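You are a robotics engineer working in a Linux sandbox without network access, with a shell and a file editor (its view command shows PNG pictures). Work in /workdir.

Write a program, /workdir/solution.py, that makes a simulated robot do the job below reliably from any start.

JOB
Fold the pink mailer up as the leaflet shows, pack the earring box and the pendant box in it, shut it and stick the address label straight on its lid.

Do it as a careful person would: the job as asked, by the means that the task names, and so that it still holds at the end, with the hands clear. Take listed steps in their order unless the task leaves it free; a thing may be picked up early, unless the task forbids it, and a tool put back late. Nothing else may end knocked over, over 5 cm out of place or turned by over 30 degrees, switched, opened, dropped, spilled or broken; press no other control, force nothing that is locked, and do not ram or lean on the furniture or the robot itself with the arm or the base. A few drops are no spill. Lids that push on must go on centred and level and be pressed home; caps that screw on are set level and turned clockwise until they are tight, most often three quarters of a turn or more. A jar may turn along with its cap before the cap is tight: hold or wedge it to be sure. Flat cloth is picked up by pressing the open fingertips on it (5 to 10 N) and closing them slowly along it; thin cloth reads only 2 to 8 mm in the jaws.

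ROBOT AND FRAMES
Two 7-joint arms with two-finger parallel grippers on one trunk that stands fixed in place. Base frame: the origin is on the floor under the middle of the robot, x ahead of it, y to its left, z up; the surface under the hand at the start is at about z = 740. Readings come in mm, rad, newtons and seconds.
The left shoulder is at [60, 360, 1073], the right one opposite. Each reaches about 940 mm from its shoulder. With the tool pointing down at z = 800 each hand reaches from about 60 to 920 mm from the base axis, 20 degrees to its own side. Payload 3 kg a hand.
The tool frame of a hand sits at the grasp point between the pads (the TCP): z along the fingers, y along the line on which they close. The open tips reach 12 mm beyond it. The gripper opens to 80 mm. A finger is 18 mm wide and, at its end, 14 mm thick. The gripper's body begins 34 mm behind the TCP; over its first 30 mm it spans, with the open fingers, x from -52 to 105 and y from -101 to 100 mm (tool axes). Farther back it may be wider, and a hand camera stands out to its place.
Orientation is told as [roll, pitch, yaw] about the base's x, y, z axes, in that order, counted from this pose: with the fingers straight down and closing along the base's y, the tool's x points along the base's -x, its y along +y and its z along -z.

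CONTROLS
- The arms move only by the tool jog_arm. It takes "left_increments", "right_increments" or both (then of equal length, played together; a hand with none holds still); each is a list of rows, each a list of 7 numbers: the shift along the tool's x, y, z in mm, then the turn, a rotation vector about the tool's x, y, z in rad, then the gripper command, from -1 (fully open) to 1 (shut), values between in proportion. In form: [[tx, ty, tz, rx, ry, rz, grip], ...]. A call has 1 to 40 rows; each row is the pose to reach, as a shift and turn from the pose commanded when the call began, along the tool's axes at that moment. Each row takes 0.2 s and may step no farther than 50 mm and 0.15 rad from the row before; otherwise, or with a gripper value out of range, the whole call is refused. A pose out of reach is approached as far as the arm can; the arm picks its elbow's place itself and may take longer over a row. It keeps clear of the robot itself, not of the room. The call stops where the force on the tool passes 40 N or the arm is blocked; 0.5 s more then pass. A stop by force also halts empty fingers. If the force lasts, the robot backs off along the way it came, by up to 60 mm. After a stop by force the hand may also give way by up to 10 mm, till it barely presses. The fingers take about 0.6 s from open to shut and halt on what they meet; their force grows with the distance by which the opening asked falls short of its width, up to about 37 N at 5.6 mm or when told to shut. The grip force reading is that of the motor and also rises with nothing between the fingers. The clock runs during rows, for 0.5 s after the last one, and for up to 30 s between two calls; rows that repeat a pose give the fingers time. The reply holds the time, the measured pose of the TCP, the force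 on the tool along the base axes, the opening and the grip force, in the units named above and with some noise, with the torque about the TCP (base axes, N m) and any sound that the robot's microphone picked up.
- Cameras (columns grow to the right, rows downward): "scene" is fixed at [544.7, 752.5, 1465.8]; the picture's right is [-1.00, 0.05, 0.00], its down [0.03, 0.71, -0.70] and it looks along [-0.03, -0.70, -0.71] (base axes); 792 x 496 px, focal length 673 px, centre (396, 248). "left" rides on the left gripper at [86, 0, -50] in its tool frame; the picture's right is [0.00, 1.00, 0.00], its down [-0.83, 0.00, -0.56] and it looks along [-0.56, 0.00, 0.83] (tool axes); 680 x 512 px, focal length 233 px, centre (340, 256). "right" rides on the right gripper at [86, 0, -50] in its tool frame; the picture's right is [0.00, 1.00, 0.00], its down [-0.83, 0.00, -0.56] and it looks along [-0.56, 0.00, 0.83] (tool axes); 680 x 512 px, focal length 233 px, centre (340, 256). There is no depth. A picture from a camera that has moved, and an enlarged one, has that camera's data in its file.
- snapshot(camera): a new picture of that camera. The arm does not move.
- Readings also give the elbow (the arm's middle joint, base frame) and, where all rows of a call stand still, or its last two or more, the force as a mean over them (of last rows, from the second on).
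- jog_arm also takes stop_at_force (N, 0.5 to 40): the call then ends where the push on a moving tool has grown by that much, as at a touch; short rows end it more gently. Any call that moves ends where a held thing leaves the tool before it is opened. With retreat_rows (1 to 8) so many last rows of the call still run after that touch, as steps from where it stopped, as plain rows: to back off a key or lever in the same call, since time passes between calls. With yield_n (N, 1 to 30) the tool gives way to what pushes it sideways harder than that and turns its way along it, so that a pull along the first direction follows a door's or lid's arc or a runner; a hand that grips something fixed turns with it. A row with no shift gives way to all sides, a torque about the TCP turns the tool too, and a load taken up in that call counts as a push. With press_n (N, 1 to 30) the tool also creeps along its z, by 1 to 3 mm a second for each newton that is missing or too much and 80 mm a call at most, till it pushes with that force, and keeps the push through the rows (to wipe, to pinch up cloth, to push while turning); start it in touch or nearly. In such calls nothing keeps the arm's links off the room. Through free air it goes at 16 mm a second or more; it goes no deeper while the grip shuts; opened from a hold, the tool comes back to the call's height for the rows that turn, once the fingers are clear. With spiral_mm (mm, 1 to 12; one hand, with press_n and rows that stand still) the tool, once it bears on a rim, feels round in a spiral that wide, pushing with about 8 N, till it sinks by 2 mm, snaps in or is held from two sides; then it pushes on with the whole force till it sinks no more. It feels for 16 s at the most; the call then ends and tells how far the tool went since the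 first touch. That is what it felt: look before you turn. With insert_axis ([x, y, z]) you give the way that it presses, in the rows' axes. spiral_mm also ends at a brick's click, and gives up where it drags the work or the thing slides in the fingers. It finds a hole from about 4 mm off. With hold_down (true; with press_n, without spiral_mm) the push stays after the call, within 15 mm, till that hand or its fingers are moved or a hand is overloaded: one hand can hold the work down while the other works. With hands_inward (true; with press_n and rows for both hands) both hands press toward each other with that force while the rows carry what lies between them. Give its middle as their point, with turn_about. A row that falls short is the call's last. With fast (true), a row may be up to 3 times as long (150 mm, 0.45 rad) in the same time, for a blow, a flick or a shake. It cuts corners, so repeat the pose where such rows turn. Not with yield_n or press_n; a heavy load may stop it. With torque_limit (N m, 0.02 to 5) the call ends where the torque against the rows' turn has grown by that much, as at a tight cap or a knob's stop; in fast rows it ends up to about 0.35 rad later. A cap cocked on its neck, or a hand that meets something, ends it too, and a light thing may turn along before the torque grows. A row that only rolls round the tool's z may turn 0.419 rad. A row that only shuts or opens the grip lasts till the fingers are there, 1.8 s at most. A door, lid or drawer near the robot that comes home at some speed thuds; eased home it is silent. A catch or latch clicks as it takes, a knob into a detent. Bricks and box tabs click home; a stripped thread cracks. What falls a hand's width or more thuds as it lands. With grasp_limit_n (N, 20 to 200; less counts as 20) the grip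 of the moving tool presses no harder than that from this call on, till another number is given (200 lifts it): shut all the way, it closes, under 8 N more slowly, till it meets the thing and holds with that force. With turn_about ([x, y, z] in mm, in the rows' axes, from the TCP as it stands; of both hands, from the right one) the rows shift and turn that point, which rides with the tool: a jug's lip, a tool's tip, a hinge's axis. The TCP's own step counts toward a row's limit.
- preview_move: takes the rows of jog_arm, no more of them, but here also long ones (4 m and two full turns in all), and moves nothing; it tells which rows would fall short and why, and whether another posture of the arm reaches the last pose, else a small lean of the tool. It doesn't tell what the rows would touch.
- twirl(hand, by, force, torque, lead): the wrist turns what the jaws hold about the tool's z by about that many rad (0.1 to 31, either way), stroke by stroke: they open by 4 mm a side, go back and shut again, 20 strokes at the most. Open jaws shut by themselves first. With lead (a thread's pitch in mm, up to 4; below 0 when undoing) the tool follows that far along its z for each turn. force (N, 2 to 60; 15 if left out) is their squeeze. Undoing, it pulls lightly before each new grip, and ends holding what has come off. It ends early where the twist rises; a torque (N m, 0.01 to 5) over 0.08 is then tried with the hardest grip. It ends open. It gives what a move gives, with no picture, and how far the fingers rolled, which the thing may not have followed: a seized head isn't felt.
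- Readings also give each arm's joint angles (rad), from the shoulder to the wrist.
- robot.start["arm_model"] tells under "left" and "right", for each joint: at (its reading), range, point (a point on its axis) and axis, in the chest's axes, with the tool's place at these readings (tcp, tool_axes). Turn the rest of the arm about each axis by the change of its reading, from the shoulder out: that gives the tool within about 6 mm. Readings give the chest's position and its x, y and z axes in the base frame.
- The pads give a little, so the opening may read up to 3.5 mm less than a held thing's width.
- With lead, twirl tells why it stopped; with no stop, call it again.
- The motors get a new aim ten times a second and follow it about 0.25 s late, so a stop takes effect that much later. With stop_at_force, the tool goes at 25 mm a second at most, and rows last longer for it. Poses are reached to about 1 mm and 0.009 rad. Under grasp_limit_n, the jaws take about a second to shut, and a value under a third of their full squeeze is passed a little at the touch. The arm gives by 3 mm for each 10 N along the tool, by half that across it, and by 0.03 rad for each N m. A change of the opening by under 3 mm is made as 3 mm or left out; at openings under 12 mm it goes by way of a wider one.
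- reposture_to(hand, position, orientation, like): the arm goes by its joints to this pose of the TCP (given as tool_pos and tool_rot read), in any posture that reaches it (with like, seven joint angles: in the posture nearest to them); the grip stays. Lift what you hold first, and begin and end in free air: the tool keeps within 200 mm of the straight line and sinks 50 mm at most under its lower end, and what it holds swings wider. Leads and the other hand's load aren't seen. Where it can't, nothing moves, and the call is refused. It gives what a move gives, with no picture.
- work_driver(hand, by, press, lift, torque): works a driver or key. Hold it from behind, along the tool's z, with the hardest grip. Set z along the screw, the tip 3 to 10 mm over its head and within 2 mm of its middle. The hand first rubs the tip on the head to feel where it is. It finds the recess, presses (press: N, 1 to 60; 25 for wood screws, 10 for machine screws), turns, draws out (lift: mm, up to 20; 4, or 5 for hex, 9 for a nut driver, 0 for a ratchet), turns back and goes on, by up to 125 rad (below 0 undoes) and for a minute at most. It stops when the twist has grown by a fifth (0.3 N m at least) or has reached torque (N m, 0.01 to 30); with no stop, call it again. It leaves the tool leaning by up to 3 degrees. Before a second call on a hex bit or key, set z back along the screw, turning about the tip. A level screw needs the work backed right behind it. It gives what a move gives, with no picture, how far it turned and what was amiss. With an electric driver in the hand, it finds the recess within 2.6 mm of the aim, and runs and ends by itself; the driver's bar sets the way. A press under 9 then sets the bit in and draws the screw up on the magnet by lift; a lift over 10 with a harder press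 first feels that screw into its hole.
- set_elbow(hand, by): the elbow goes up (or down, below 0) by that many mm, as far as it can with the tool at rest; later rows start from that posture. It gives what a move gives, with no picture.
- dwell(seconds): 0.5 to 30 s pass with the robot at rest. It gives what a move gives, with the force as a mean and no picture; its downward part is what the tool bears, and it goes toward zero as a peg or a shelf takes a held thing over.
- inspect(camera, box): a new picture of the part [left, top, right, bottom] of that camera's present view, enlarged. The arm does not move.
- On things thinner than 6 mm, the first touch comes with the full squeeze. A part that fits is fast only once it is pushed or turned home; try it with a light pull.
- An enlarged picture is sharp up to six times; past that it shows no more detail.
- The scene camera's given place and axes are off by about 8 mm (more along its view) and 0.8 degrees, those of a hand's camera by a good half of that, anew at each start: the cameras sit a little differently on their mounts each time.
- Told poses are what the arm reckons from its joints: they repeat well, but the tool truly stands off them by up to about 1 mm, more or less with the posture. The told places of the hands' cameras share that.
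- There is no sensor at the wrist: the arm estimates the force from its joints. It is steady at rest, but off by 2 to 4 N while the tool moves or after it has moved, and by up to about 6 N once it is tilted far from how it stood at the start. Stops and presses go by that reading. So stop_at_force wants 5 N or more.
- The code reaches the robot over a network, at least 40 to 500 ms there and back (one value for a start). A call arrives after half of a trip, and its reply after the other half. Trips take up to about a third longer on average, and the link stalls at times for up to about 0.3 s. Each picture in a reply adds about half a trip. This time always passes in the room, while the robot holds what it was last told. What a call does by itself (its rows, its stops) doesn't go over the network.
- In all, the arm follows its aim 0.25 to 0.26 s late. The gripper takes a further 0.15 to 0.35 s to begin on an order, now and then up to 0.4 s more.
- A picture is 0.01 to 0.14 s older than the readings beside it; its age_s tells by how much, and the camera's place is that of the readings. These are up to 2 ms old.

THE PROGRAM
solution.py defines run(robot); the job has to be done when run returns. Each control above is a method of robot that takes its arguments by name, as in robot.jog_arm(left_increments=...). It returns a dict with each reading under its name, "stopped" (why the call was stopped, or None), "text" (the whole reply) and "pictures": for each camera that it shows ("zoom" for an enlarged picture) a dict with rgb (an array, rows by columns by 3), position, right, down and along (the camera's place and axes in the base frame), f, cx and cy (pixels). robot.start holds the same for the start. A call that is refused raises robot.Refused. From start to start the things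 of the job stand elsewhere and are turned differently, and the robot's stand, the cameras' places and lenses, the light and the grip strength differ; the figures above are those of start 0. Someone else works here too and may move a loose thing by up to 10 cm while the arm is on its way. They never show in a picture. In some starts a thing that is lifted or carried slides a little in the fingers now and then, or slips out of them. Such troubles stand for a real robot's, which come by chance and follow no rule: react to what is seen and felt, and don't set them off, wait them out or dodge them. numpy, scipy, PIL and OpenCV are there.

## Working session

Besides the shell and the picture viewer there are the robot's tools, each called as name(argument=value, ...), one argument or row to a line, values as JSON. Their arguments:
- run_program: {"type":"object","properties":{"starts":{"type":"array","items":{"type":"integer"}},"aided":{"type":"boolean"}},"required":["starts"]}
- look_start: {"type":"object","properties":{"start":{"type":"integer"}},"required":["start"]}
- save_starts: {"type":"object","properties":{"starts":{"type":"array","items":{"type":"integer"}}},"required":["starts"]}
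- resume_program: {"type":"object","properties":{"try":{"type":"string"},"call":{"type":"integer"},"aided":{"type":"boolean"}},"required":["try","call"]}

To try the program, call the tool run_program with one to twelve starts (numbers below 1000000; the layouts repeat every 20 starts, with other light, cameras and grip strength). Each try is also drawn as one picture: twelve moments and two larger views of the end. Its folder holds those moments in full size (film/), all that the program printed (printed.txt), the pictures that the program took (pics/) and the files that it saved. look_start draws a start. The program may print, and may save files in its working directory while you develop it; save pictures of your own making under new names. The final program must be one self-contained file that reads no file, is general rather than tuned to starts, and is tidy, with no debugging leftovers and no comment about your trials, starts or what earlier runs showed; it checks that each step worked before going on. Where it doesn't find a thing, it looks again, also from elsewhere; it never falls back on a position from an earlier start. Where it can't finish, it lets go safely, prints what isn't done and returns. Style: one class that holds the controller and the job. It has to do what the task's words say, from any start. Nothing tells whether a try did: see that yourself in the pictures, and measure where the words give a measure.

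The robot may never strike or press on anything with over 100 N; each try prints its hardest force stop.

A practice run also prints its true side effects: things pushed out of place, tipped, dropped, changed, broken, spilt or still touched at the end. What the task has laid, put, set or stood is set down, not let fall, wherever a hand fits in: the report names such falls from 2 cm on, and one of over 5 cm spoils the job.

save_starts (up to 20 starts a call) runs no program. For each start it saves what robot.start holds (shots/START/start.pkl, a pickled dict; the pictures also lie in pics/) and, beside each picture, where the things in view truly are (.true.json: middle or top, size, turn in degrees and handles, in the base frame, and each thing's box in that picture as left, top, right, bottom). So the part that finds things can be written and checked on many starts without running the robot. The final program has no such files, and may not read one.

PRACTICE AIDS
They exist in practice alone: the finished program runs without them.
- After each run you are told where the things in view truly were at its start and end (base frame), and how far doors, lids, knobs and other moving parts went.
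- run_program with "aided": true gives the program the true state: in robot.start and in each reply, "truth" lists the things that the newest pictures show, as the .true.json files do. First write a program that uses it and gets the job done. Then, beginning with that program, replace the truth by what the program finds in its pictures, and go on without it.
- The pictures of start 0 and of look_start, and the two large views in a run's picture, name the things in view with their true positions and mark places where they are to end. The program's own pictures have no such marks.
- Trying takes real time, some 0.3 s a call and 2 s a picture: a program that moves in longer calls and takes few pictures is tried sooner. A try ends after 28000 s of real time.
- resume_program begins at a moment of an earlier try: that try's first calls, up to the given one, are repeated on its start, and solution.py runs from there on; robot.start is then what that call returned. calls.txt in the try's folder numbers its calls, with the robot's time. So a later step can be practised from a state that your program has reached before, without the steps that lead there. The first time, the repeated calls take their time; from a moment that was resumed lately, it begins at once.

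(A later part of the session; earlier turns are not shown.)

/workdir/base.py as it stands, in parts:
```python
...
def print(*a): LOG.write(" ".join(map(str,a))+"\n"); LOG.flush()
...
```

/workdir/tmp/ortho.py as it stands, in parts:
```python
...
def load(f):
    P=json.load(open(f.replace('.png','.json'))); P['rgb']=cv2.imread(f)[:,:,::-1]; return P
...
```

```bash
cd /workdir; cat solution.py | tail -60; ./lg 250 | tail -40; ls runs/015*; cat runs/015*/calls.txt | tail
```

```text
        print(f"{o['time_s']:.1f} {tag} {h[0]} cmd{s.ctip(h)} tip{s.tip(h)} F{s.M.T@np.array(o[h+'_force'])} gap{o[h+'_finger_gap']} {o['stopped'] or ''} {s.state()}",*[l for l in o['text'].split('\n') if 'sound' in l or 'heard' in l or 'short' in l])
    def path(s,h,pts,step=30,rs=0.1,grip=None,tag='',**kw):
        """pts: list of (tip, R) in the mailer frame"""
        if grip is not None: s.grip[h]=grip
        p0,Q0=s.cmd[h]; W=[]
        for p,R in pts:
            R=Q0 if R is None else s.M@R
            p=s.O+s.M@V(*p)-12*R[:,2]
            w=Rot.from_matrix(Q0.T@R).as_rotvec()
            n=int(max(1,np.ceil(np.linalg.norm(p-p0)/step-1e-6),np.ceil(np.linalg.norm(w)/rs)))
            W+=[(p0+(p-p0)*k/n,Q0@Rot.from_rotvec(w*k/n).as_matrix()) for k in range(1,n+1)]
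            p0,Q0=p,R
        for i in range(0,len(W),40):
            p0,Q0=s.cmd[h]
            rows=[[*map(float,Q0.T@(p-p0)),*map(float,Rot.from_matrix(Q0.T@R).as_rotvec()),float(s.grip[h])] for p,R in W[i:i+40]]
            o=s.last=s.r.jog_arm(**{h+'_increments':rows},**kw)
            s.cmd[h]=W[i:i+40][-1]
            if o['stopped'] or 'press_n' in kw or 'short' in o['text']:
                s.cmd[h]=s.meas(h)
                if o['stopped']: break
        s.log(h,tag); return o
    def go(s,h,p,R=None,**kw): return s.path(h,[(p,R)],**kw)
    def snap(s,c):
        s.last2=s.r.snapshot(camera=c); 
        if 'truth' in s.last2: s.last=dict(s.last,truth=s.last2['truth'])
        return s.last2['pictures'][c]
    def dwell(s,t,h=Rr): s.last=s.r.dwell(seconds=t); s.log(h,'dwell')
DN=(0,0,-1)
UP=V(0,0,1)
class Pad:
    """outer pad of an open hand; n = outward direction, cam = camera side"""
    def __init__(s,n,cam,lean=3.5):
        s.n=V(*n,0); s.R=ori(-UP-np.tan(np.radians(lean))*s.n,(*cam,0))
        s.out=s.R[:,1]*np.sign(s.R[:,1]@s.n)*40
    def __call__(s,p): return V(*p)-s.out
def hold(b,h,p,R,grip=1,z=-4):
    b.go(h,(*p,90),R,grip=grip); b.go(h,(*p,7)); b.go(h,(*p,z),step=1.5)
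def curl(b,h,pad,hinge,r,amax,pre=2.6):
    H=V(*hinge,0); at=lambda d,z: pad(H+pad.n*d+UP*z)
    b.go(h,at(r+7,90),pad.R,grip=-1); b.go(h,at(r+7,5)); b.go(h,at(r+7,-.2),step=2)
    d=r-pre
    for k in range(4):
        b.go(h,at(d,0),step=2)
        e=(b.tip(h)-b.ctip(h))@pad.n
        if e>pre-.5: break
        d-=pre+.2-e
    b.path(h,[(at(d*np.cos(a),d*np.sin(a)),None) for a in np.radians(np.arange(2.5,amax+1,2.5))],tag='curl')
    return at
def run(robot):
    b=B(robot); b.frame(478,-8,-92.5)
    hold(b,L,(0,-20),ori(DN,(0,-1,0)),grip=-1)
    pad=Pad((0,1),(1,0))
    at=curl(b,Rr,pad,(0,221),55.5,47)
    b.snap(Rr); b.snap(L)
    b.go(Rr,at(62,36),step=6)
    b.go(Rr,at(62,3),step=8)
    b.path(Rr,[(at(53*np.cos(a),max(3,53*np.sin(a)-20)),None) for a in np.radians(np.arange(15,81,5))])
    b.go(Rr,at(-20,30),step=5)
    b.go(Rr,at(25,30),step=5); b.dwell(1)
    b.snap(Rr)
/workdir/runs/015_start17/
3.4 l cmd[ -0. -20. 90.] tip[ 0.5 -19.6 89. ] F[ 0.1 -3.1 1.4] gap80.0 M=478,-8,741,-93,0
4.6 l cmd[ 0. -20. 7.] tip[ -0.1 -19.6 7.4] F[ 0.5 -1.4 -0.6] gap80.0 M=478,-8,741,-93,0
6.7 l cmd[ 0. -20. -4.] tip[ 0.7 -19.7 3. ] F[-6.3 -8.8 20. ] gap79.9 M=478,-8,741,-93,0
10.5 r cmd[ -0. 243.6 92.4] tip[ 0.3 243.6 92.2] F[ 0.1 -0.1 -0.6] gap80.0 M=478,-8,741,-93,0
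11.8 r cmd[ -0. 243.6 7.4] tip[ 0.2 243.3 8.2] F[-0.5 0.8 0. ] gap80.0 M=478,-8,741,-93,0
13.0 r cmd[ -0. 243.6 2.2] tip[ 0.5 243.4 3.4] F[-1. 0.3 1. ] gap80.0 M=478,-8,741,-93,0
14.6 r cmd[ 0. 234. 2.4] tip[ 0.3 234.8 3.3] F[0.5 1.7 2.5] gap80.0 M=478,-8,741,-92,0
15.6 r cmd[ 0. 232. 2.4] tip[ 0.4 234.4 3.2] F[-0.5 7.5 1.2] gap80.0 M=478,-8,741,-93,0
17.5 curl r cmd[ 0.4 233.2 15.1] tip[ 0.4 233.2 15.1] F[-0.5 -0.2 -0.2] gap80.0 stopped in row 7 (left hand): the force on the tool passed its limit at 40 N (the readings are from after the stop); the commanded pose is now the measured one M=475,-9,7
19.3 r cmd[ 0. 243.1 38.4] tip[ 0.8 243. 38.9] F[ 0.5 -0.2 -1.9] gap80.0 M=475,-9,742,-92,0
20.8 r cmd[ 0. 243.1 5.4] tip[ 0.9 243.7 6.1] F[ 0.5 -0.1 0.4] gap80.0 M=475,-9,741,-92,0
24.5 r cmd[ 0. 190.3 34.6] tip[ 1. 190.8 34.6] F[-0.4 0.1 0.5] gap80.0 M=475,-9,741,-92,0
27.3 r cmd[ -0. 161.1 32.4] tip[ 0.3 161.5 33. ] F[ 0.4 1.6 -0.5] gap80.0 M=475,-9,742,-92,0
29.9 r cmd[ -0. 206.1 32.4] tip[ 0.1 206.7 32.8] F[ 0.5 -0.1 -0.1] gap80.0 M=475,-9,741,-92,0
31.4 dwell r cmd[ -0. 206.1 32.4] tip[ 0. 206.6 32.9] F[ 0.4 -0.1 -0.1] gap80.0 M=475,-9,741,-92,0
calls.txt
film
film.png
log.txt
pics
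printed.txt
solution.py
9 17.5 s jog_arm
10 17.5 s snapshot
11 17.6 s snapshot
12 19.3 s jog_arm
13 20.8 s jog_arm
14 24.5 s jog_arm
15 27.3 s jog_arm
16 29.9 s jog_arm
17 31.4 s dwell
18 31.5 s snapshot
```

View /workdir/start0/pics/000_scene.png

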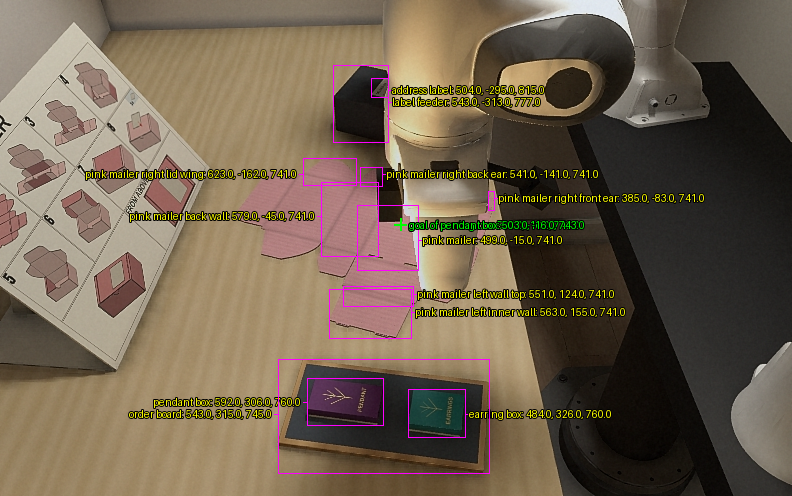

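```bash
cd /workdir; ls; ls tmp; ls runs/015_start17/pics runs/015_start17/film; cat runs/015_start17/printed.txt | head -50; python3 -c "
import json
t=json.load(open('shots/17/pics/000_scene.true.json'))
print(json.dumps(t)[:5000])"
```

```text
base.py
lg
pics
runs
shots
solution.py
start0
tmp
hand.py
m.png
mont.py
o.png
ortho.py
runs/015_start17/film:
00_0s.png
01_7s.png
02_7s.png
03_12s.png
04_12s.png
05_17s.png
06_17s.png
07_25s.png
08_25s.png
09_30s.png
10_30s.png
11_32s.png

runs/015_start17/pics:
000_left.json
000_left.png
000_right.json
000_right.png
000_scene.json
000_scene.png
013_right.json
013_right.png
014_left.json
014_left.png
023_right.json
023_right.png
{"time_s": 0.0, "things": [{"name": "pink mailer", "centre": [478.0, -8.0, 741.0], "size": [166.0, 108.0, 3.0], "yaw": -93.0, "tilt": 0, "foot_top_z": [740.0, 743.0], "box": [339, 244, 427, 322]}, {"name": "earring box", "centre": [499.0, 317.0, 760.0], "size": [48.0, 62.0, 18.0], "yaw": -87.0, "tilt": 0, "foot_top_z": [751.0, 769.0], "box": [231, 338, 267, 376]}, {"name": "pink mailer inside", "top": [482.0, -8.0, 743.0], "size": [122.0, 81.0], "yaw": -93.0}, {"name": "pendant box", "centre": [609.0, 323.0, 760.0], "size": [44.0, 85.0, 18.0], "yaw": -87.0, "tilt": 0, "foot_top_z": [751.0, 769.0], "box": [213, 294, 242, 338]}, {"name": "address label", "centre": [530.0, -325.0, 815.0], "size": [60.0, 80.0, 0.0], "yaw": -87.0, "tilt": 0, "foot_top_z": [814.0, 816.0], "box": [465, 159, 508, 199]}, {"name": "order board", "centre": [559.0, 320.0, 745.0], "size": [120.0, 240.0, 11.0], "yaw": -87.0, "tilt": 0, "foot_top_z": [740.0, 751.0], "box": [212, 276, 290, 399]}, {"name": "label feeder", "centre": [573.0, -323.0, 777.0], "size": [120.0, 118.0, 75.0], "yaw": -87.0, "tilt": 0, "foot_top_z": [740.0, 815.0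], "box": [435, 142, 507, 208]}, {"name": "pink mailer right lid wing", "centre": [642.0, -110.0, 741.0], "handles": [[651.0, -132.0, 741.0]], "moves": "turns", "axis": [-1.0, 0.04, 0.0], "pivot": [641.0, -87.0, 741.0], "now": 0.0, "shut_open": [90.0, 0.0], "box": [363, 189, 392, 225]}, {"name": "pink mailer right back ear", "centre": [557.0, -115.0, 741.0], "handles": [[552.0, -133.0, 741.0]], "moves": "turns", "axis": [-1.0, 0.04, 0.0], "pivot": [560.0, -92.0, 741.0], "now": 0.0, "shut_open": [90.0, 0.0], "box": [388, 220, 417, 244]}, {"name": "pink mailer left inner wall", "centre": [486.0, 173.0, 741.0], "handles": [[487.0, 195.0, 741.0]], "moves": "turns", "axis": [1.0, -0.04, 0.0], "pivot": [485.0, 143.0, 741.0], "now": 0.0, "shut_open": [90.0, 0.0], "box": [291, 298, 336, 351]}, {"name": "pink mailer right inner wall", "centre": [470.0, -189.0, 741.0], "handles": [[469.0, -211.0, 741.0]], "moves": "turns", "axis": [-1.0, 0.04, 0.0], "pivot": [471.0, -159.0, 741.0], "now": 0.0, "shut_open": [90.0, 0.0], "box": [427, 219, 472, 267]}, {"name": "pink mailer right wall top", "centre": [472.0, -156.0, 741.0], "moves": "turns", "axis": [-1.0, 0.04, 0.0], "pivot": [472.0, -152.0, 741.0], "now": 0.0, "shut_open": [90.0, 0.0], "box": [425, 231, 451, 268]}, {"name": "pink mailer right outer wall", "centre": [473.0, -122.0, 741.0], "moves": "turns", "axis": [-1.0, 0.04, 0.0], "pivot": [474.0, -91.0, 741.0], "now": -0.0, "shut_open": [90.0, 0.0], "box": [402, 231, 450, 283]}, {"name": "pink mailer lid", "centre": [645.0, -15.0, 741.0], "moves": "turns", "axis": [-0.04, -1.0, 0.0], "pivot": [593.0, -13.0, 741.0], "now": -0.0, "shut_open": [90.0, 0.0], "box": [308, 191, 384, 257]}, {"name": "pink mailer left wall top", "centre": [485.0, 140.0, 741.0], "moves": "turns", "axis": [1.0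, -0.04, 0.0], "pivot": [484.0, 136.0, 741.0], "now": 0.0, "shut_open": [90.0, 0.0], "box": [314, 297, 338, 338]}, {"name": "pink mailer back wall", "centre": [563.0, -12.0, 741.0], "moves": "turns", "axis": [-0.04, -1.0, 0.0], "pivot": [532.0, -10.0, 741.0], "now": -0.0, "shut_open": [90.0, 0.0], "box": [327, 224, 400, 281]}]}
```

```bash
cd /workdir; ls runs/002_start17/pics runs/003_start17/pics runs/004_start17/pics pics; cat tmp/ortho.py; cat tmp/mont.py
```

```text
pics:

runs/002_start17/pics:
000_left.json
000_left.png
000_right.json
000_right.png
000_scene.json
000_scene.png
002_right.json
002_right.png
004_right.json
004_right.png
005_zoom.json
005_zoom.png
006_zoom.json
006_zoom.png
007_zoom.json
007_zoom.png
008_zoom.json
008_zoom.png
009_zoom.json
009_zoom.png
012_right.json
012_right.png
013_zoom.json
013_zoom.png
015_right.json
015_right.png
016_zoom.json
016_zoom.png
017_scene.json
017_scene.png

runs/003_start17/pics:
000_left.json
000_left.png
000_right.json
000_right.png
000_scene.json
000_scene.png
003_right.json
003_right.png
004_zoom.json
004_zoom.png
005_zoom.json
005_zoom.png
006_zoom.json
006_zoom.png
007_zoom.json
007_zoom.png
010_zoom.json
010_zoom.png
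011_zoom.json
011_zoom.png
012_zoom.json
012_zoom.png
013_zoom.json
013_zoom.png
014_zoom.json
014_zoom.png
015_zoom.json
015_zoom.png
019_right.json
019_right.png
023_right.json
023_right.png
028_left.json
028_left.png
031_left.json
031_left.png
032_right.json
032_right.png

runs/004_start17/pics:
000_left.json
000_left.png
000_right.json
000_right.png
000_scene.json
000_scene.png
004_left.json
004_left.png
005_zoom.json
005_zoom.png
009_left.json
009_left.png
010_zoom.json
010_zoom.png
020_right.json
020_right.png
031_right.json
031_right.png
032_left.json
032_left.png
import pickle,numpy as np,cv2,json
def proj(P,X):
    d=X-np.array(P['position']); z=d@np.array(P['along'])
    return P['cx']+P['f']*(d@np.array(P['right']))/z, P['cy']+P['f']*(d@np.array(P['down']))/z
def load(f):
    P=json.load(open(f.replace('.png','.json'))); P['rgb']=cv2.imread(f)[:,:,::-1]; return P
if __name__=='__main__':
    Ps=pickle.load(open('runs/003_start17/P.pkl','rb'))
    a=np.radians(-92.7); c=np.array([478,-8.,743]); ex=np.array([np.cos(a),np.sin(a),0]); ey=np.array([-np.sin(a),np.cos(a),0])
    s=3
    u,v=np.meshgrid(np.arange(-230*s,230*s)/s,np.arange(290*s,-130*s,-1)/s)
    X=c+u[...,None]*ex+v[...,None]*ey
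    out=np.zeros(u.shape+(3,),np.uint8)
    for P in Ps:
        x,y=proj(P,X); m=(x>0)&(x<679)&(y>0)&(y<511)
        im=cv2.remap(P['rgb'],(x-.5).astype('f'),(y-.5).astype('f'),cv2.INTER_LINEAR); out[m]=im[m]
    out=np.ascontiguousarray(out[:,:,::-1])
    for k in range(-220,231,20):
        cv2.line(out,((k+230)*s,0),((k+230)*s,12),(0,0,0)); cv2.putText(out,str(k),((k+230)*s-12,25),0,.4,(0,0,0))
    for k in range(-120,290,20):
        cv2.line(out,(0,(290-k)*s),(12,(290-k)*s),(0,0,0)); cv2.putText(out,str(k),(14,(290-k)*s+4),0,.4,(0,0,0))
    cv2.imwrite('tmp/o.png',out)
import sys,cv2,numpy as np
def mont(files,out,cols,scale=1.0,labels=None):
    ims=[]
    for i,f in enumerate(files):
        im=cv2.imread(f) if isinstance(f,str) else f
        im=cv2.resize(im,None,fx=scale,fy=scale,interpolation=cv2.INTER_AREA if scale<1 else cv2.INTER_CUBIC)
        lab=labels[i] if labels else (f.split('/')[-1] if isinstance(f,str) else str(i))
        cv2.putText(im,lab,(3,14),0,0.5,(0,255,255),1)
        ims.append(im)
    h=max(i.shape[0] for i in ims);w=max(i.shape[1] for i in ims)
    rows=(len(ims)+cols-1)//cols
    M=np.zeros((rows*h,cols*w,3),np.uint8)
    for k,im in enumerate(ims):
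        M[k//cols*h:k//cols*h+im.shape[0],k%cols*w:k%cols*w+im.shape[1]]=im
    cv2.imwrite(out,M)
if __name__=='__main__':
    mont(sys.argv[4:],sys.argv[1],int(sys.argv[2]),float(sys.argv[3]))
```

View /workdir/runs/015_start17/film.png

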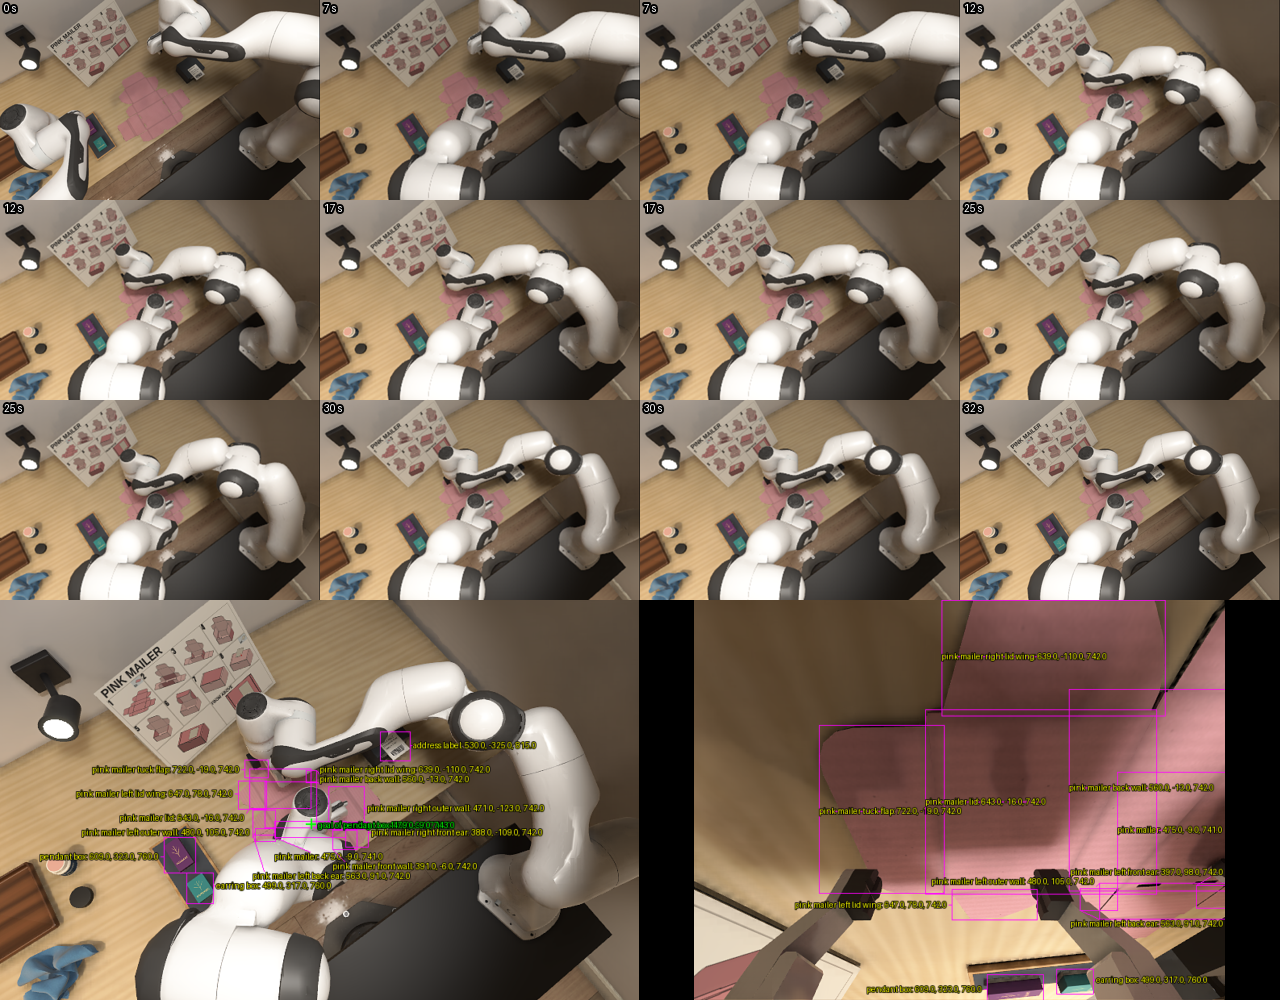

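```bash
cd /workdir; python3 tmp/ortho.py; python3 tmp/mont.py tmp/m.png 4 0.5 runs/003_start17/pics/00[4-7]_zoom.png runs/003_start17/pics/01[0-5]_zoom.png runs/002_start17/pics/01[36]_zoom.png
```

```text
(no output)
```

View /workdir/tmp/o.png

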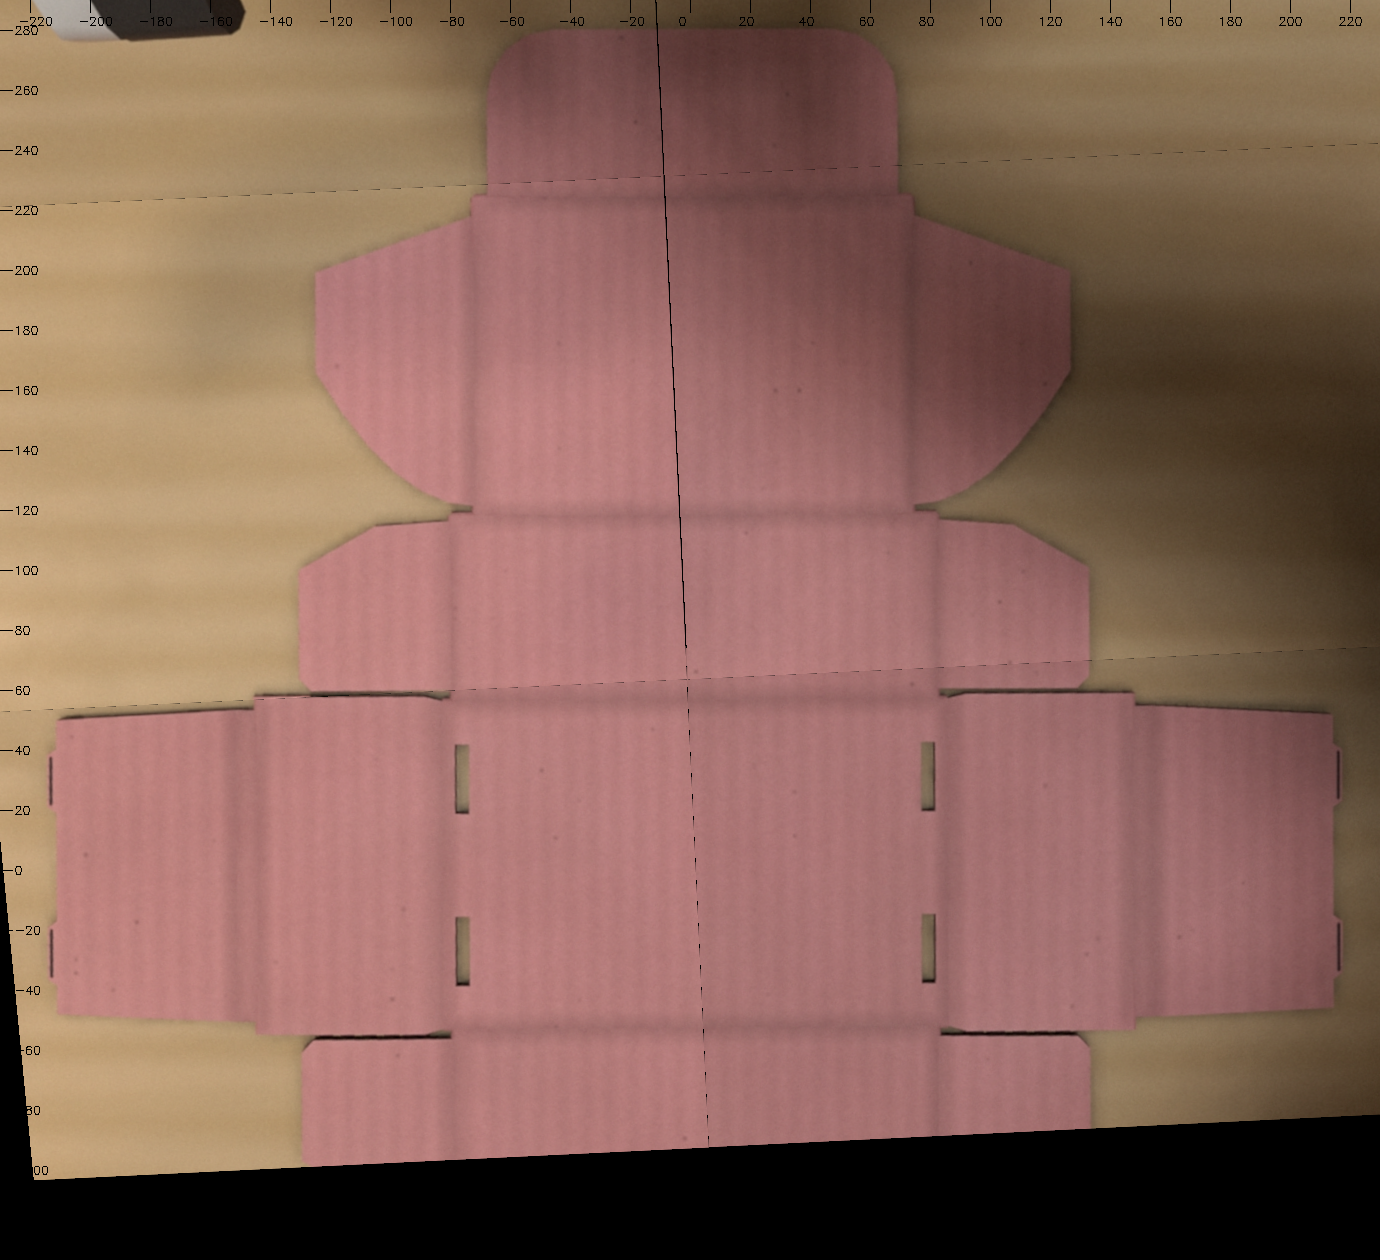

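View /workdir/tmp/m.png

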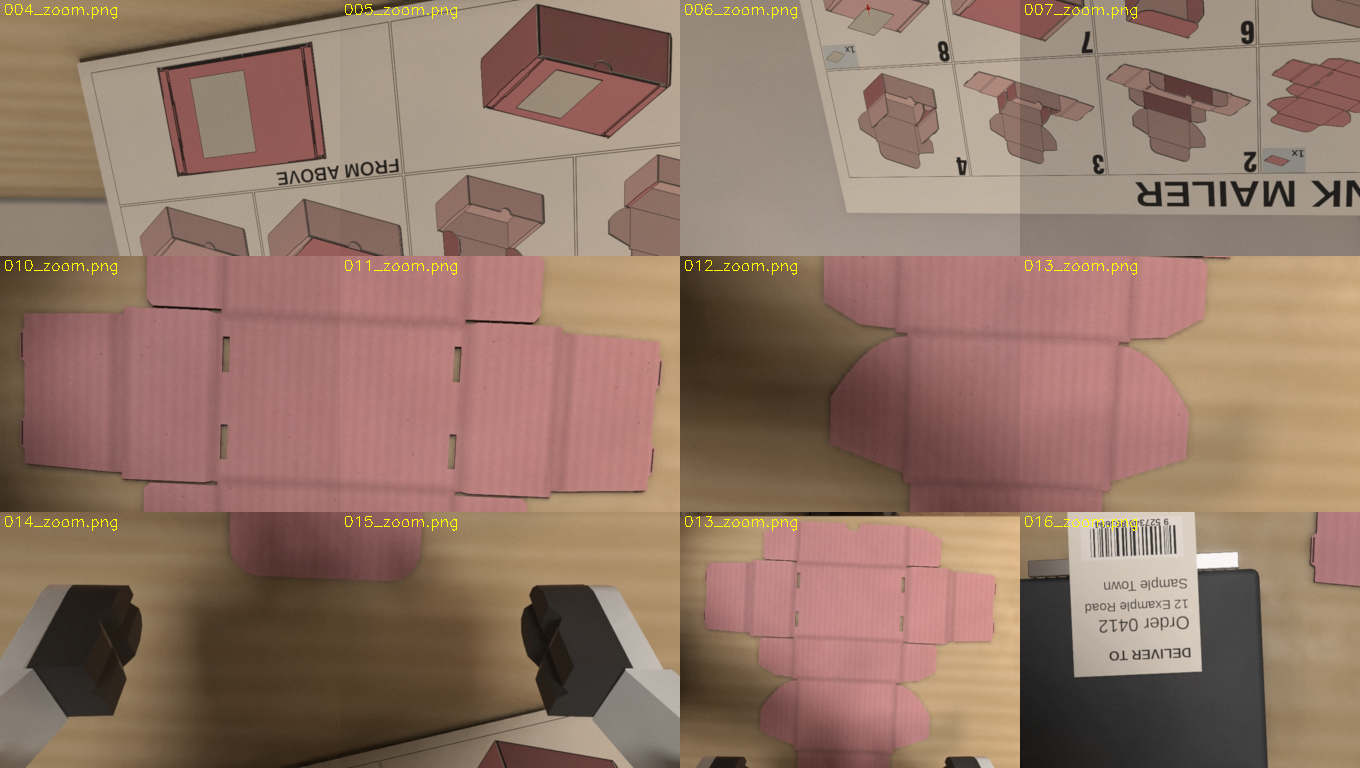

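```bash
cd /workdir; for r in 005 006 007 008; do echo == $r; sed -n '/^def run/,$p' runs/${r}_start17/solution.py | head -30; done; cat runs/006_start17/log.txt 2>/dev/null | cut -c1-170 | head -30
```

```text
== 005
def run(robot):
    b=B(robot); b.frame(478,-8,-92.7)
    b.go(Rr,(30,0,100),ori(DN,(0,-1,0)),grip=1)
    b.go(Rr,(30,0,6))
    o=b.go(Rr,(30,0,6),press_n=20,hold_down=True)
    b.go(L,(-230,0,130),ori(DN,(-1,0,0)),grip=1)
    b.go(L,(-230,0,5))
    o=b.go(L,(-230,0,5),press_n=6)
    b.dwell(.5,L)
    z=b.tip(L)[2]+0.7
    b.go(L,(-230,0,z))
    b.snap(L)
    for u in (-223,-221,-220,-219):
        b.go(L,(u,0,z),step=2)
    for dz in (2,4,8,12,16,20,30):
        b.go(L,(u+dz*dz/2/100,0,z+dz),step=2)
    b.snap(L)
== 006
def run(robot):
    b=B(robot); b.frame(478,-8,-92.7)
    b.go(Rr,(30,0,100),ori(DN,(0,-1,0)),grip=1)
    b.go(Rr,(30,0,6))
    for z in (3,2,1,0,-1,-2,-3): b.go(Rr,(30,0,z))
    b.go(L,(-230,0,130),ori(DN,(-1,0,0)),grip=1)
    b.go(L,(-230,0,5))
    for z in (2,1,0,-1,-2,-3,0.7): b.go(L,(-230,0,z))
    b.snap(L)
    for u in (-223,-221,-220,-219,-218):
        b.go(L,(u,0,z),step=2)
    for dz in (2,4,8,12,16,20,30):
        b.go(L,(u+dz*dz/2/100,0,z+dz),step=2)
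    b.snap(L)
== 007
def run(robot):
    b=B(robot); b.frame(478,-8,-92.5)
    b.go(Rr,(50,0,100),ori(DN,(0,-1,0)),grip=1)
    b.path(Rr,[((50,0,6),None),((50,0,-6),None)])
    b.go(L,(-230,0,130),ori(DN,(-1,0,0)),grip=1)
    b.go(L,(-230,0,0.3))
    b.snap(L)
    u=-216.5
    b.go(L,(u,0,0.3),step=3)
    for dz in (2,4,6,8,12,16,20,30,40):
        b.go(L,(u+127-np.sqrt(127**2-dz**2),0,dz),step=2)
    b.snap(L)
    b.go(L,(u-15,0,40))
    b.dwell(2,L)
    b.snap(L)
== 008
def run(robot):
    b=B(robot); b.frame(478,-8,-92.5)
    b.go(Rr,(50,0,100),ori(DN,(0,-1,0)),grip=1)
    b.go(Rr,(50,0,7)); b.go(Rr,(50,0,-5),step=1.5)
    b.go(L,(-230,0,130),ori(DN,(-1,0,0)),grip=1)
    b.go(L,(-230,0,5)); b.go(L,(-230,0,0.3),step=2)
    b.snap(L)
    u=-216.5
    b.go(L,(u,0,0.3),step=2)
    for dz in (2,4,6,8,12,16,20,30,40):
        b.go(L,(u+127-np.sqrt(127**2-dz**2),0,dz),step=2)
    b.snap(L)
    b.go(L,(u-15,0,40))
    b.dwell(2,L)
    b.snap(L)
2.6  r cmd[ 30.   0. 100.] tip[ 30.6  -0.2 100.6] F[0.6 0.9 0.6] gap0.0  M=[478.0, -8.0, 741.0],-93.0,0
4.1  r cmd[30.  0.  6.] tip[30.3  0.3  6.1] F[-0.4  0.6 -0.7] gap0.0  M=[478.0, -8.0, 741.0],-93.0,0
4.9  r cmd[30.  0.  3.] tip[30.6  0.2  3.4] F[-0.7  0.3 -0.3] gap0.0  M=[478.0, -8.0, 741.0],-93.0,0
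5.7  r cmd[30.  0.  2.] tip[30.5  0.3  3.2] F[-0.6  0.2  1.4] gap0.0  M=[478.0, -8.0, 741.0],-93.0,0
6.5  r cmd[30.  0.  1.] tip[30.5  0.3  3.1] F[ 0.3 -0.8  4.6] gap0.0  M=[478.0, -8.0, 741.0],-93.0,0
7.2  r cmd[30.  0.  0.] tip[30.5  0.3  3.1] F[ 1.  -1.5  7. ] gap0.0  M=[478.0, -8.0, 741.0],-93.0,0
8.0  r cmd[30.  0. -1.] tip[30.5  0.3  3.1] F[ 1.6 -2.3  9.7] gap0.0  M=[478.0, -8.0, 741.0],-93.0,0
8.8  r cmd[30.  0. -2.] tip[30.5  0.3  3. ] F[ 2.3 -3.1 12.1] gap0.0  M=[478.0, -8.0, 741.0],-93.0,0
9.5  r cmd[30.  0. -3.] tip[30.5  0.4  3. ] F[ 3.  -3.7 14.4] gap0.0  M=[478.0, -8.0, 741.0],-93.0,0
13.5  l cmd[-230.    0.  130.] tip[-229.3   -0.5  130.1] F[-2.5 -2.2  2.8] gap0.0  M=[478.0, -8.0, 741.0],-93.0,0
15.1  l cmd[-230.    0.    5.] tip[-229.2   -0.2    5.2] F[-0.2 -0.8  0.9] gap0.0  M=[478.0, -8.0, 741.0],-92.0,0
15.9  l cmd[-230.    0.    2.] tip[-229.8   -0.3    1.9] F[-1.4 -0.2  1.1] gap0.0  M=[478.0, -8.0, 741.0],-92.0,0
16.6  l cmd[-230.    0.    1.] tip[-229.8   -0.2    1.3] F[ 0.7 -1.2  3.2] gap0.0  M=[478.0, -8.0, 741.0],-92.0,0
17.4  l cmd[-230.    0.    0.] tip[-229.3   -0.2    0.1] F[ 1.3 -1.7  1.4] gap0.0  M=[478.0, -8.0, 741.0],-92.0,0
18.2  l cmd[-230.    0.   -1.] tip[-229.4   -0.1    0.1] F[ 3.1 -2.8  2.6] gap0.0  M=[478.0, -8.0, 741.0],-92.0,0
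19.0  l cmd[-230.    0.   -2.] tip[-229.5   -0.1    0.1] F[ 1.4 -2.7  5.6] gap0.0  M=[478.0, -8.0, 741.0],-92.0,0
19.8  l cmd[-230.    0.   -3.] tip[-229.5   -0.1    0.1] F[ 1.  -3.6  8.2] gap0.0  M=[478.0, -8.0, 741.0],-92.0,0
20.5  l cmd[-230.     0.     0.7] tip[-229.6   -0.4    0.1] F[ 0.8 -2.1  0.3] gap0.0  M=[478.0, -8.0, 741.0],-92.0,0
22.0  l cmd[-223.     0.     0.7] tip[-222.7    0.     0.9] F[-0.  -1.1 -0.8] gap0.0  M=[478.0, -8.0, 741.0],-92.0,0
22.8  l cmd[-221.     0.     0.7] tip[-221.2    0.1    0.9] F[-1.2  0.   0.1] gap0.0  M=[478.0, -8.0, 741.0],-92.0,0
23.7  l cmd[-220.    -0.     0.7] tip[-219.7    0.1    0.5] F[ 0.5  0.1 -0.1] gap0.0  M=[478.0, -8.0, 741.0],-92.0,0
24.5  l cmd[-219.    -0.     0.7] tip[-219.2    0.3    0.6] F[-1.1  0.3 -0.5] gap0.0  M=[478.0, -8.0, 741.0],-92.0,0
25.2  l cmd[-218.    -0.     0.7] tip[-219.2    0.1    0.7] F[-4.  -0.5 -0.6] gap0.0  M=[478.0, -8.0, 741.0],-92.0,0
26.2  l cmd[-218.     0.     2.7] tip[-219.    -0.     2.4] F[-3.7 -1.   0.3] gap0.0  M=[478.0, -8.0, 741.0],-92.0,0 low=1
27.2  l cmd[-217.9   -0.     4.7] tip[-219.2    0.1    4.6] F[-4.5 -0.8 -0.3] gap0.0  M=[478.0, -8.0, 741.0],-92.0,0 low=2
28.4  l cmd[-217.7    0.     8.7] tip[-217.2    0.1    8.9] F[-0.2 -2.5  0.8] gap0.0  M=[478.0, -8.0, 741.0],-92.0,0 liw=1 lwt=1
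29.6  l cmd[-217.3   -0.    12.7] tip[-217.     0.4   12.5] F[ 0.7 -0.8  1.7] gap0.0  M=[478.0, -8.0, 741.0],-92.0,0 liw=1 lwt=1
30.7  l cmd[-216.7    0.    16.7] tip[-216.3    0.3   16.8] F[ 1.2 -2.7 -0.8] gap0.0  M=[478.0, -8.0, 741.0],-92.0,0 liw=1 lwt=1
31.9  l cmd[-216.     0.    20.7] tip[-216.3   -0.2   21. ] F[-0.1 -0.5 -0.3] gap0.0  M=[478.0, -8.0, 741.0],-92.0,0 liw=1 lwt=1
33.7  l cmd[-213.5   -0.    30.7] tip[-213.8   -0.1   30.5] F[ 1.3 -2.4  1.1] gap0.0  M=[478.0, -8.0, 741.0],-92.0,0 liw=1 lwt=1
```

```bash
cd /workdir; cat tmp/hand.py | head -30; python3 tmp/mont.py tmp/m.png 2 1 runs/003_start17/pics/014_zoom.png runs/004_start17/pics/005_zoom.png runs/004_start17/pics/010_zoom.png runs/004_start17/pics/020_right.png
```

```text
import sys; sys.path.insert(0,'tmp')
from ortho import *
import glob
d=sorted(glob.glob('runs/*/'))[-1]
Ps=pickle.load(open(d+'P.pkl','rb')); ims=[]
for P,ax in zip(Ps[:2],(0,1)):
    p,R=P['tool']; s=2.5
    a,z=np.meshgrid(np.arange(-130*s,130*s)/s,np.arange(-230*s,30*s)/s)
    X=p+a[...,None]*R[:,ax]+z[...,None]*R[:,2]
    x,y=proj(P,X); im=np.ascontiguousarray(cv2.remap(P['rgb'],(x-.5).astype('f'),(y-.5).astype('f'),cv2.INTER_LINEAR)[:,:,::-1])
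    for k in range(-120,130,20): cv2.line(im,(int((k+130)*s),0),(int((k+130)*s),650),(0,200,0) if k else (0,0,255)); cv2.putText(im,str(k),(int((k+130)*s)+1,640),0,.4,(0,255,255))
    for k in range(-220,30,20): cv2.line(im,(0,int((k+230)*s)),(650,int((k+230)*s)),(0,200,0) if k else (0,0,255)); cv2.putText(im,str(k),(0,int((k+230)*s)-2),0,.4,(0,255,255))
    ims.append(im); print(R.T@(P['position']-p))
cv2.imwrite('tmp/m.png',np.hstack(ims))
```

View /workdir/tmp/m.png

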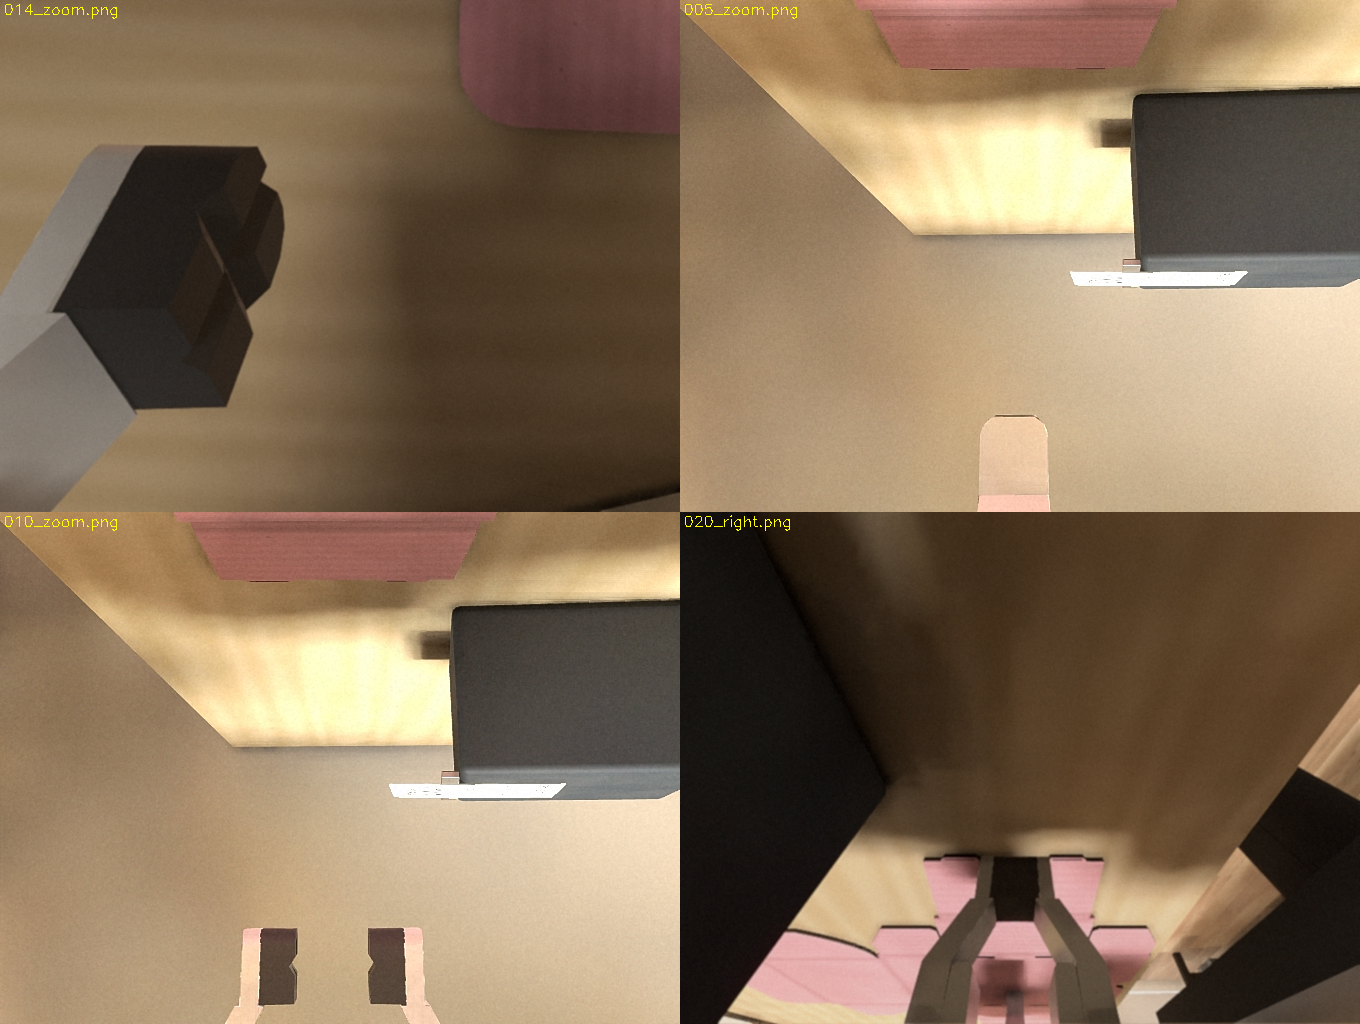

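```bash
cd /workdir; grep -h "=-" runs/01[0-4]_start17/log.txt runs/009_start17/log.txt | cut -c1-200 | head -30; python3 - <<'E'
import json,glob
S={}
for n in range(20):
    for f in glob.glob(f'shots/{n}/pics/*.true.json'):
        for t in json.load(open(f))['things']:
            if 'size' in t: S.setdefault(t['name'],set()).add(tuple(t['size']))
            if 'shut_open' in t: S.setdefault(t['name'],set()).add(tuple(t['shut_open']))
for k,v in S.items(): print(k,v)
E
```

```text
22.2  l cmd[-125.5    0.    73.9] tip[-125.1    0.4   74.5] F[-1.5 -2.8  1.3] gap80.0  M=[478.0, -8.0, 742.0],-92.0,0 liw=-2 lwt=12
24.2  l cmd[-104.9    0.    84.1] tip[-104.6    0.3   84.2] F[ 0.1 -3.4  0.6] gap80.0  M=[478.0, -8.0, 742.0],-92.0,0 liw=-2 lwt=12
26.9  l cmd[-180.1    0.    77.8] tip[-180.3    0.2   77.5] F[ 1.  -1.6  3.8] gap80.0  M=[478.0, -8.0, 742.0],-92.0,0 liw=-2 lwt=12
30.4 dwell l cmd[-180.1    0.    77.8] tip[-180.1   -0.1   77.7] F[ 1.  -1.6  3.8] gap80.0  M=[478.0, -8.0, 742.0],-92.0,0 liw=-2 lwt=12
34.3  l cmd[-240.   -0.   80.] tip[-239.9    0.1   79.8] F[ 2.5 -2.5  2.3] gap0.0  M=[479.0, -8.0, 742.0],-92.0,0 liw=-2 lwt=12
35.5  l cmd[-235.    0.   15.] tip[-234.8    0.1   15. ] F[ 0.7 -1.6  2.2] gap0.0  M=[479.0, -8.0, 742.0],-92.0,0 liw=-2 lwt=12
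39.1  l cmd[-150.    0.   35.] tip[-149.8    0.3   34.9] F[ 1.2 -2.3 -0.1] gap0.0  M=[479.0, -8.0, 742.0],-92.0,0 liw=-2 lwt=12
41.4  l cmd[-220.   -0.   25.] tip[-219.1   -0.1   25.1] F[ 4.3 -0.3 -0.1] gap0.0  M=[479.0, -8.0, 742.0],-92.0,0 liw=-2 lwt=12
43.9 dwell l cmd[-220.   -0.   25.] tip[-219.3   -0.    25.2] F[ 3.6 -0.2 -0.4] gap0.0  M=[479.0, -8.0, 742.0],-92.0,0 liw=-2 lwt=12
48.1  l cmd[-120.   -0.   50.] tip[-120.     0.1   49.7] F[ 0.7 -2.9 -0.1] gap0.0  M=[479.0, -8.0, 742.0],-92.0,0 liw=-2 lwt=12
50.4  l cmd[-190.   -0.   40.] tip[-189.5    0.1   39.7] F[ 1.9 -3.3 -1.3] gap0.0  M=[479.0, -8.0, 742.0],-92.0,0 liw=-2 lwt=12
53.0 dwell l cmd[-190.   -0.   40.] tip[-189.5   -0.1   39.8] F[ 1.7 -2.3 -1.4] gap0.0  M=[479.0, -8.0, 742.0],-92.0,0 liw=-2 lwt=12
56.9  l cmd[-90.  -0.  55.] tip[-89.4  -0.7  54.9] F[-0.8 -1.3  1.9] gap0.0  M=[479.0, -8.0, 742.0],-92.0,0 liw=-2 lwt=12
59.2  l cmd[-160.   -0.   45.] tip[-159.7    0.1   44.5] F[ 1.5 -0.6  1.1] gap0.0  M=[479.0, -8.0, 742.0],-92.0,0 liw=-2 lwt=12
61.8 dwell l cmd[-160.   -0.   45.] tip[-159.6   -0.1   44.7] F[ 1.5 -0.6  1.1] gap0.0  M=[479.0, -8.0, 742.0],-92.0,0 liw=-2 lwt=12
67.8  l cmd[-140.   -0.   40.] tip[-139.4   -0.1   40.1] F[ 0.4 -2.2  0.5] gap0.0  M=[479.0, -8.0, 742.0],-92.0,0 liw=-2 lwt=12
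70.3 dwell l cmd[-140.   -0.   40.] tip[-139.4    0.2   40.2] F[ 0.4 -2.2  0.5] gap0.0  M=[479.0, -8.0, 742.0],-92.0,0 liw=-2 lwt=12
76.2  l cmd[-125.    0.   30.] tip[-124.3   -0.5   30.3] F[ 1.  -2.8 -0.3] gap0.0  M=[479.0, -8.0, 742.0],-92.0,0 liw=-2 lwt=12
78.8 dwell l cmd[-125.    0.   30.] tip[-124.2   -0.5   30.2] F[ 0.9 -2.8 -0.2] gap0.0  M=[479.0, -8.0, 742.0],-92.0,0 liw=-2 lwt=12
94.3 dwell l cmd[-125.    0.   30.] tip[-124.2   -0.5   30.2] F[ 0.8 -2.8 -0.3] gap0.0  M=[479.0, -8.0, 742.0],-92.0,0 liw=-2 lwt=12
31.6  l cmd[-178.1    0.    12.8] tip[-177.9    0.1   13.5] F[1.2 1.  2.7] gap80.0  M=[478.0, -8.0, 742.0],-92.0,0 liw=-2 lwt=12
32.8  l cmd[-178.1    0.     4.8] tip[-177.6   -0.5    5.4] F[ 1.1 -2.1  0.1] gap80.0  M=[478.0, -8.0, 742.0],-92.0,0 liw=-2 lwt=12
34.2  l cmd[-166.1    0.     4.8] tip[-168.    -0.2    5. ] F[-7.4 -1.8  2.8] gap80.0  M=[479.0, -8.0, 742.0],-92.0,0 liw=-1 lwt=12
68.2  l cmd[-92.   0.  35.] tip[-91.2   0.1  37.6] F[-2.1 -2.6  3.8] gap0.0  M=[479.0, -8.0, 741.0],-92.0,0 liw=-3 low=94 lwt=14 rbe=1 rfe=1 row=1
74.8  l cmd[-80.  -0.  35.] tip[-80.4   0.   35.8] F[-3.1 -1.3  2.4] gap0.0  M=[479.0, -8.0, 741.0],-92.0,0 liw=-6 low=111 lwt=-8 rbe=1 rfe=1 row=1
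81.4  l cmd[-70.  -0.  35.] tip[-70.1  -0.1  36.3] F[-1.8 -1.4  2.9] gap0.0  M=[479.0, -8.0, 741.0],-92.0,0 liw=-8 low=124 lwt=-21 rbe=1 rfe=1 row=1
pink mailer {(166.0, 108.0, 3.0)}
earring box {(48.0, 62.0, 18.0)}
pink mailer inside {(122.0, 81.0)}
pendant box {(44.0, 85.0, 18.0)}
address label {(60.0, 80.0, 0.0)}
order board {(120.0, 240.0, 11.0)}
label feeder {(120.0, 118.0, 75.0)}
pink mailer right inner wall {(90.0, 0.0)}
pink mailer right wall top {(90.0, 0.0)}
pink mailer right outer wall {(90.0, 0.0)}
pink mailer right back ear {(90.0, 0.0)}
pink mailer left inner wall {(90.0, 0.0)}
pink mailer right front ear {(90.0, 0.0)}
pink mailer right lid wing {(90.0, 0.0)}
pink mailer left wall top {(90.0, 0.0)}
pink mailer back wall {(90.0, 0.0)}
pink mailer front wall {(90.0, 0.0)}
pink mailer left front ear {(90.0, 0.0)}
pink mailer left back ear {(90.0, 0.0)}
pink mailer lid {(90.0, 0.0)}
pink mailer left outer wall {(90.0, 0.0)}
pink mailer left lid wing {(90.0, 0.0)}
black jar lid {(55.0, 55.0, 14.0)}
pink mailer tuck flap {(90.0, 0.0)}
```

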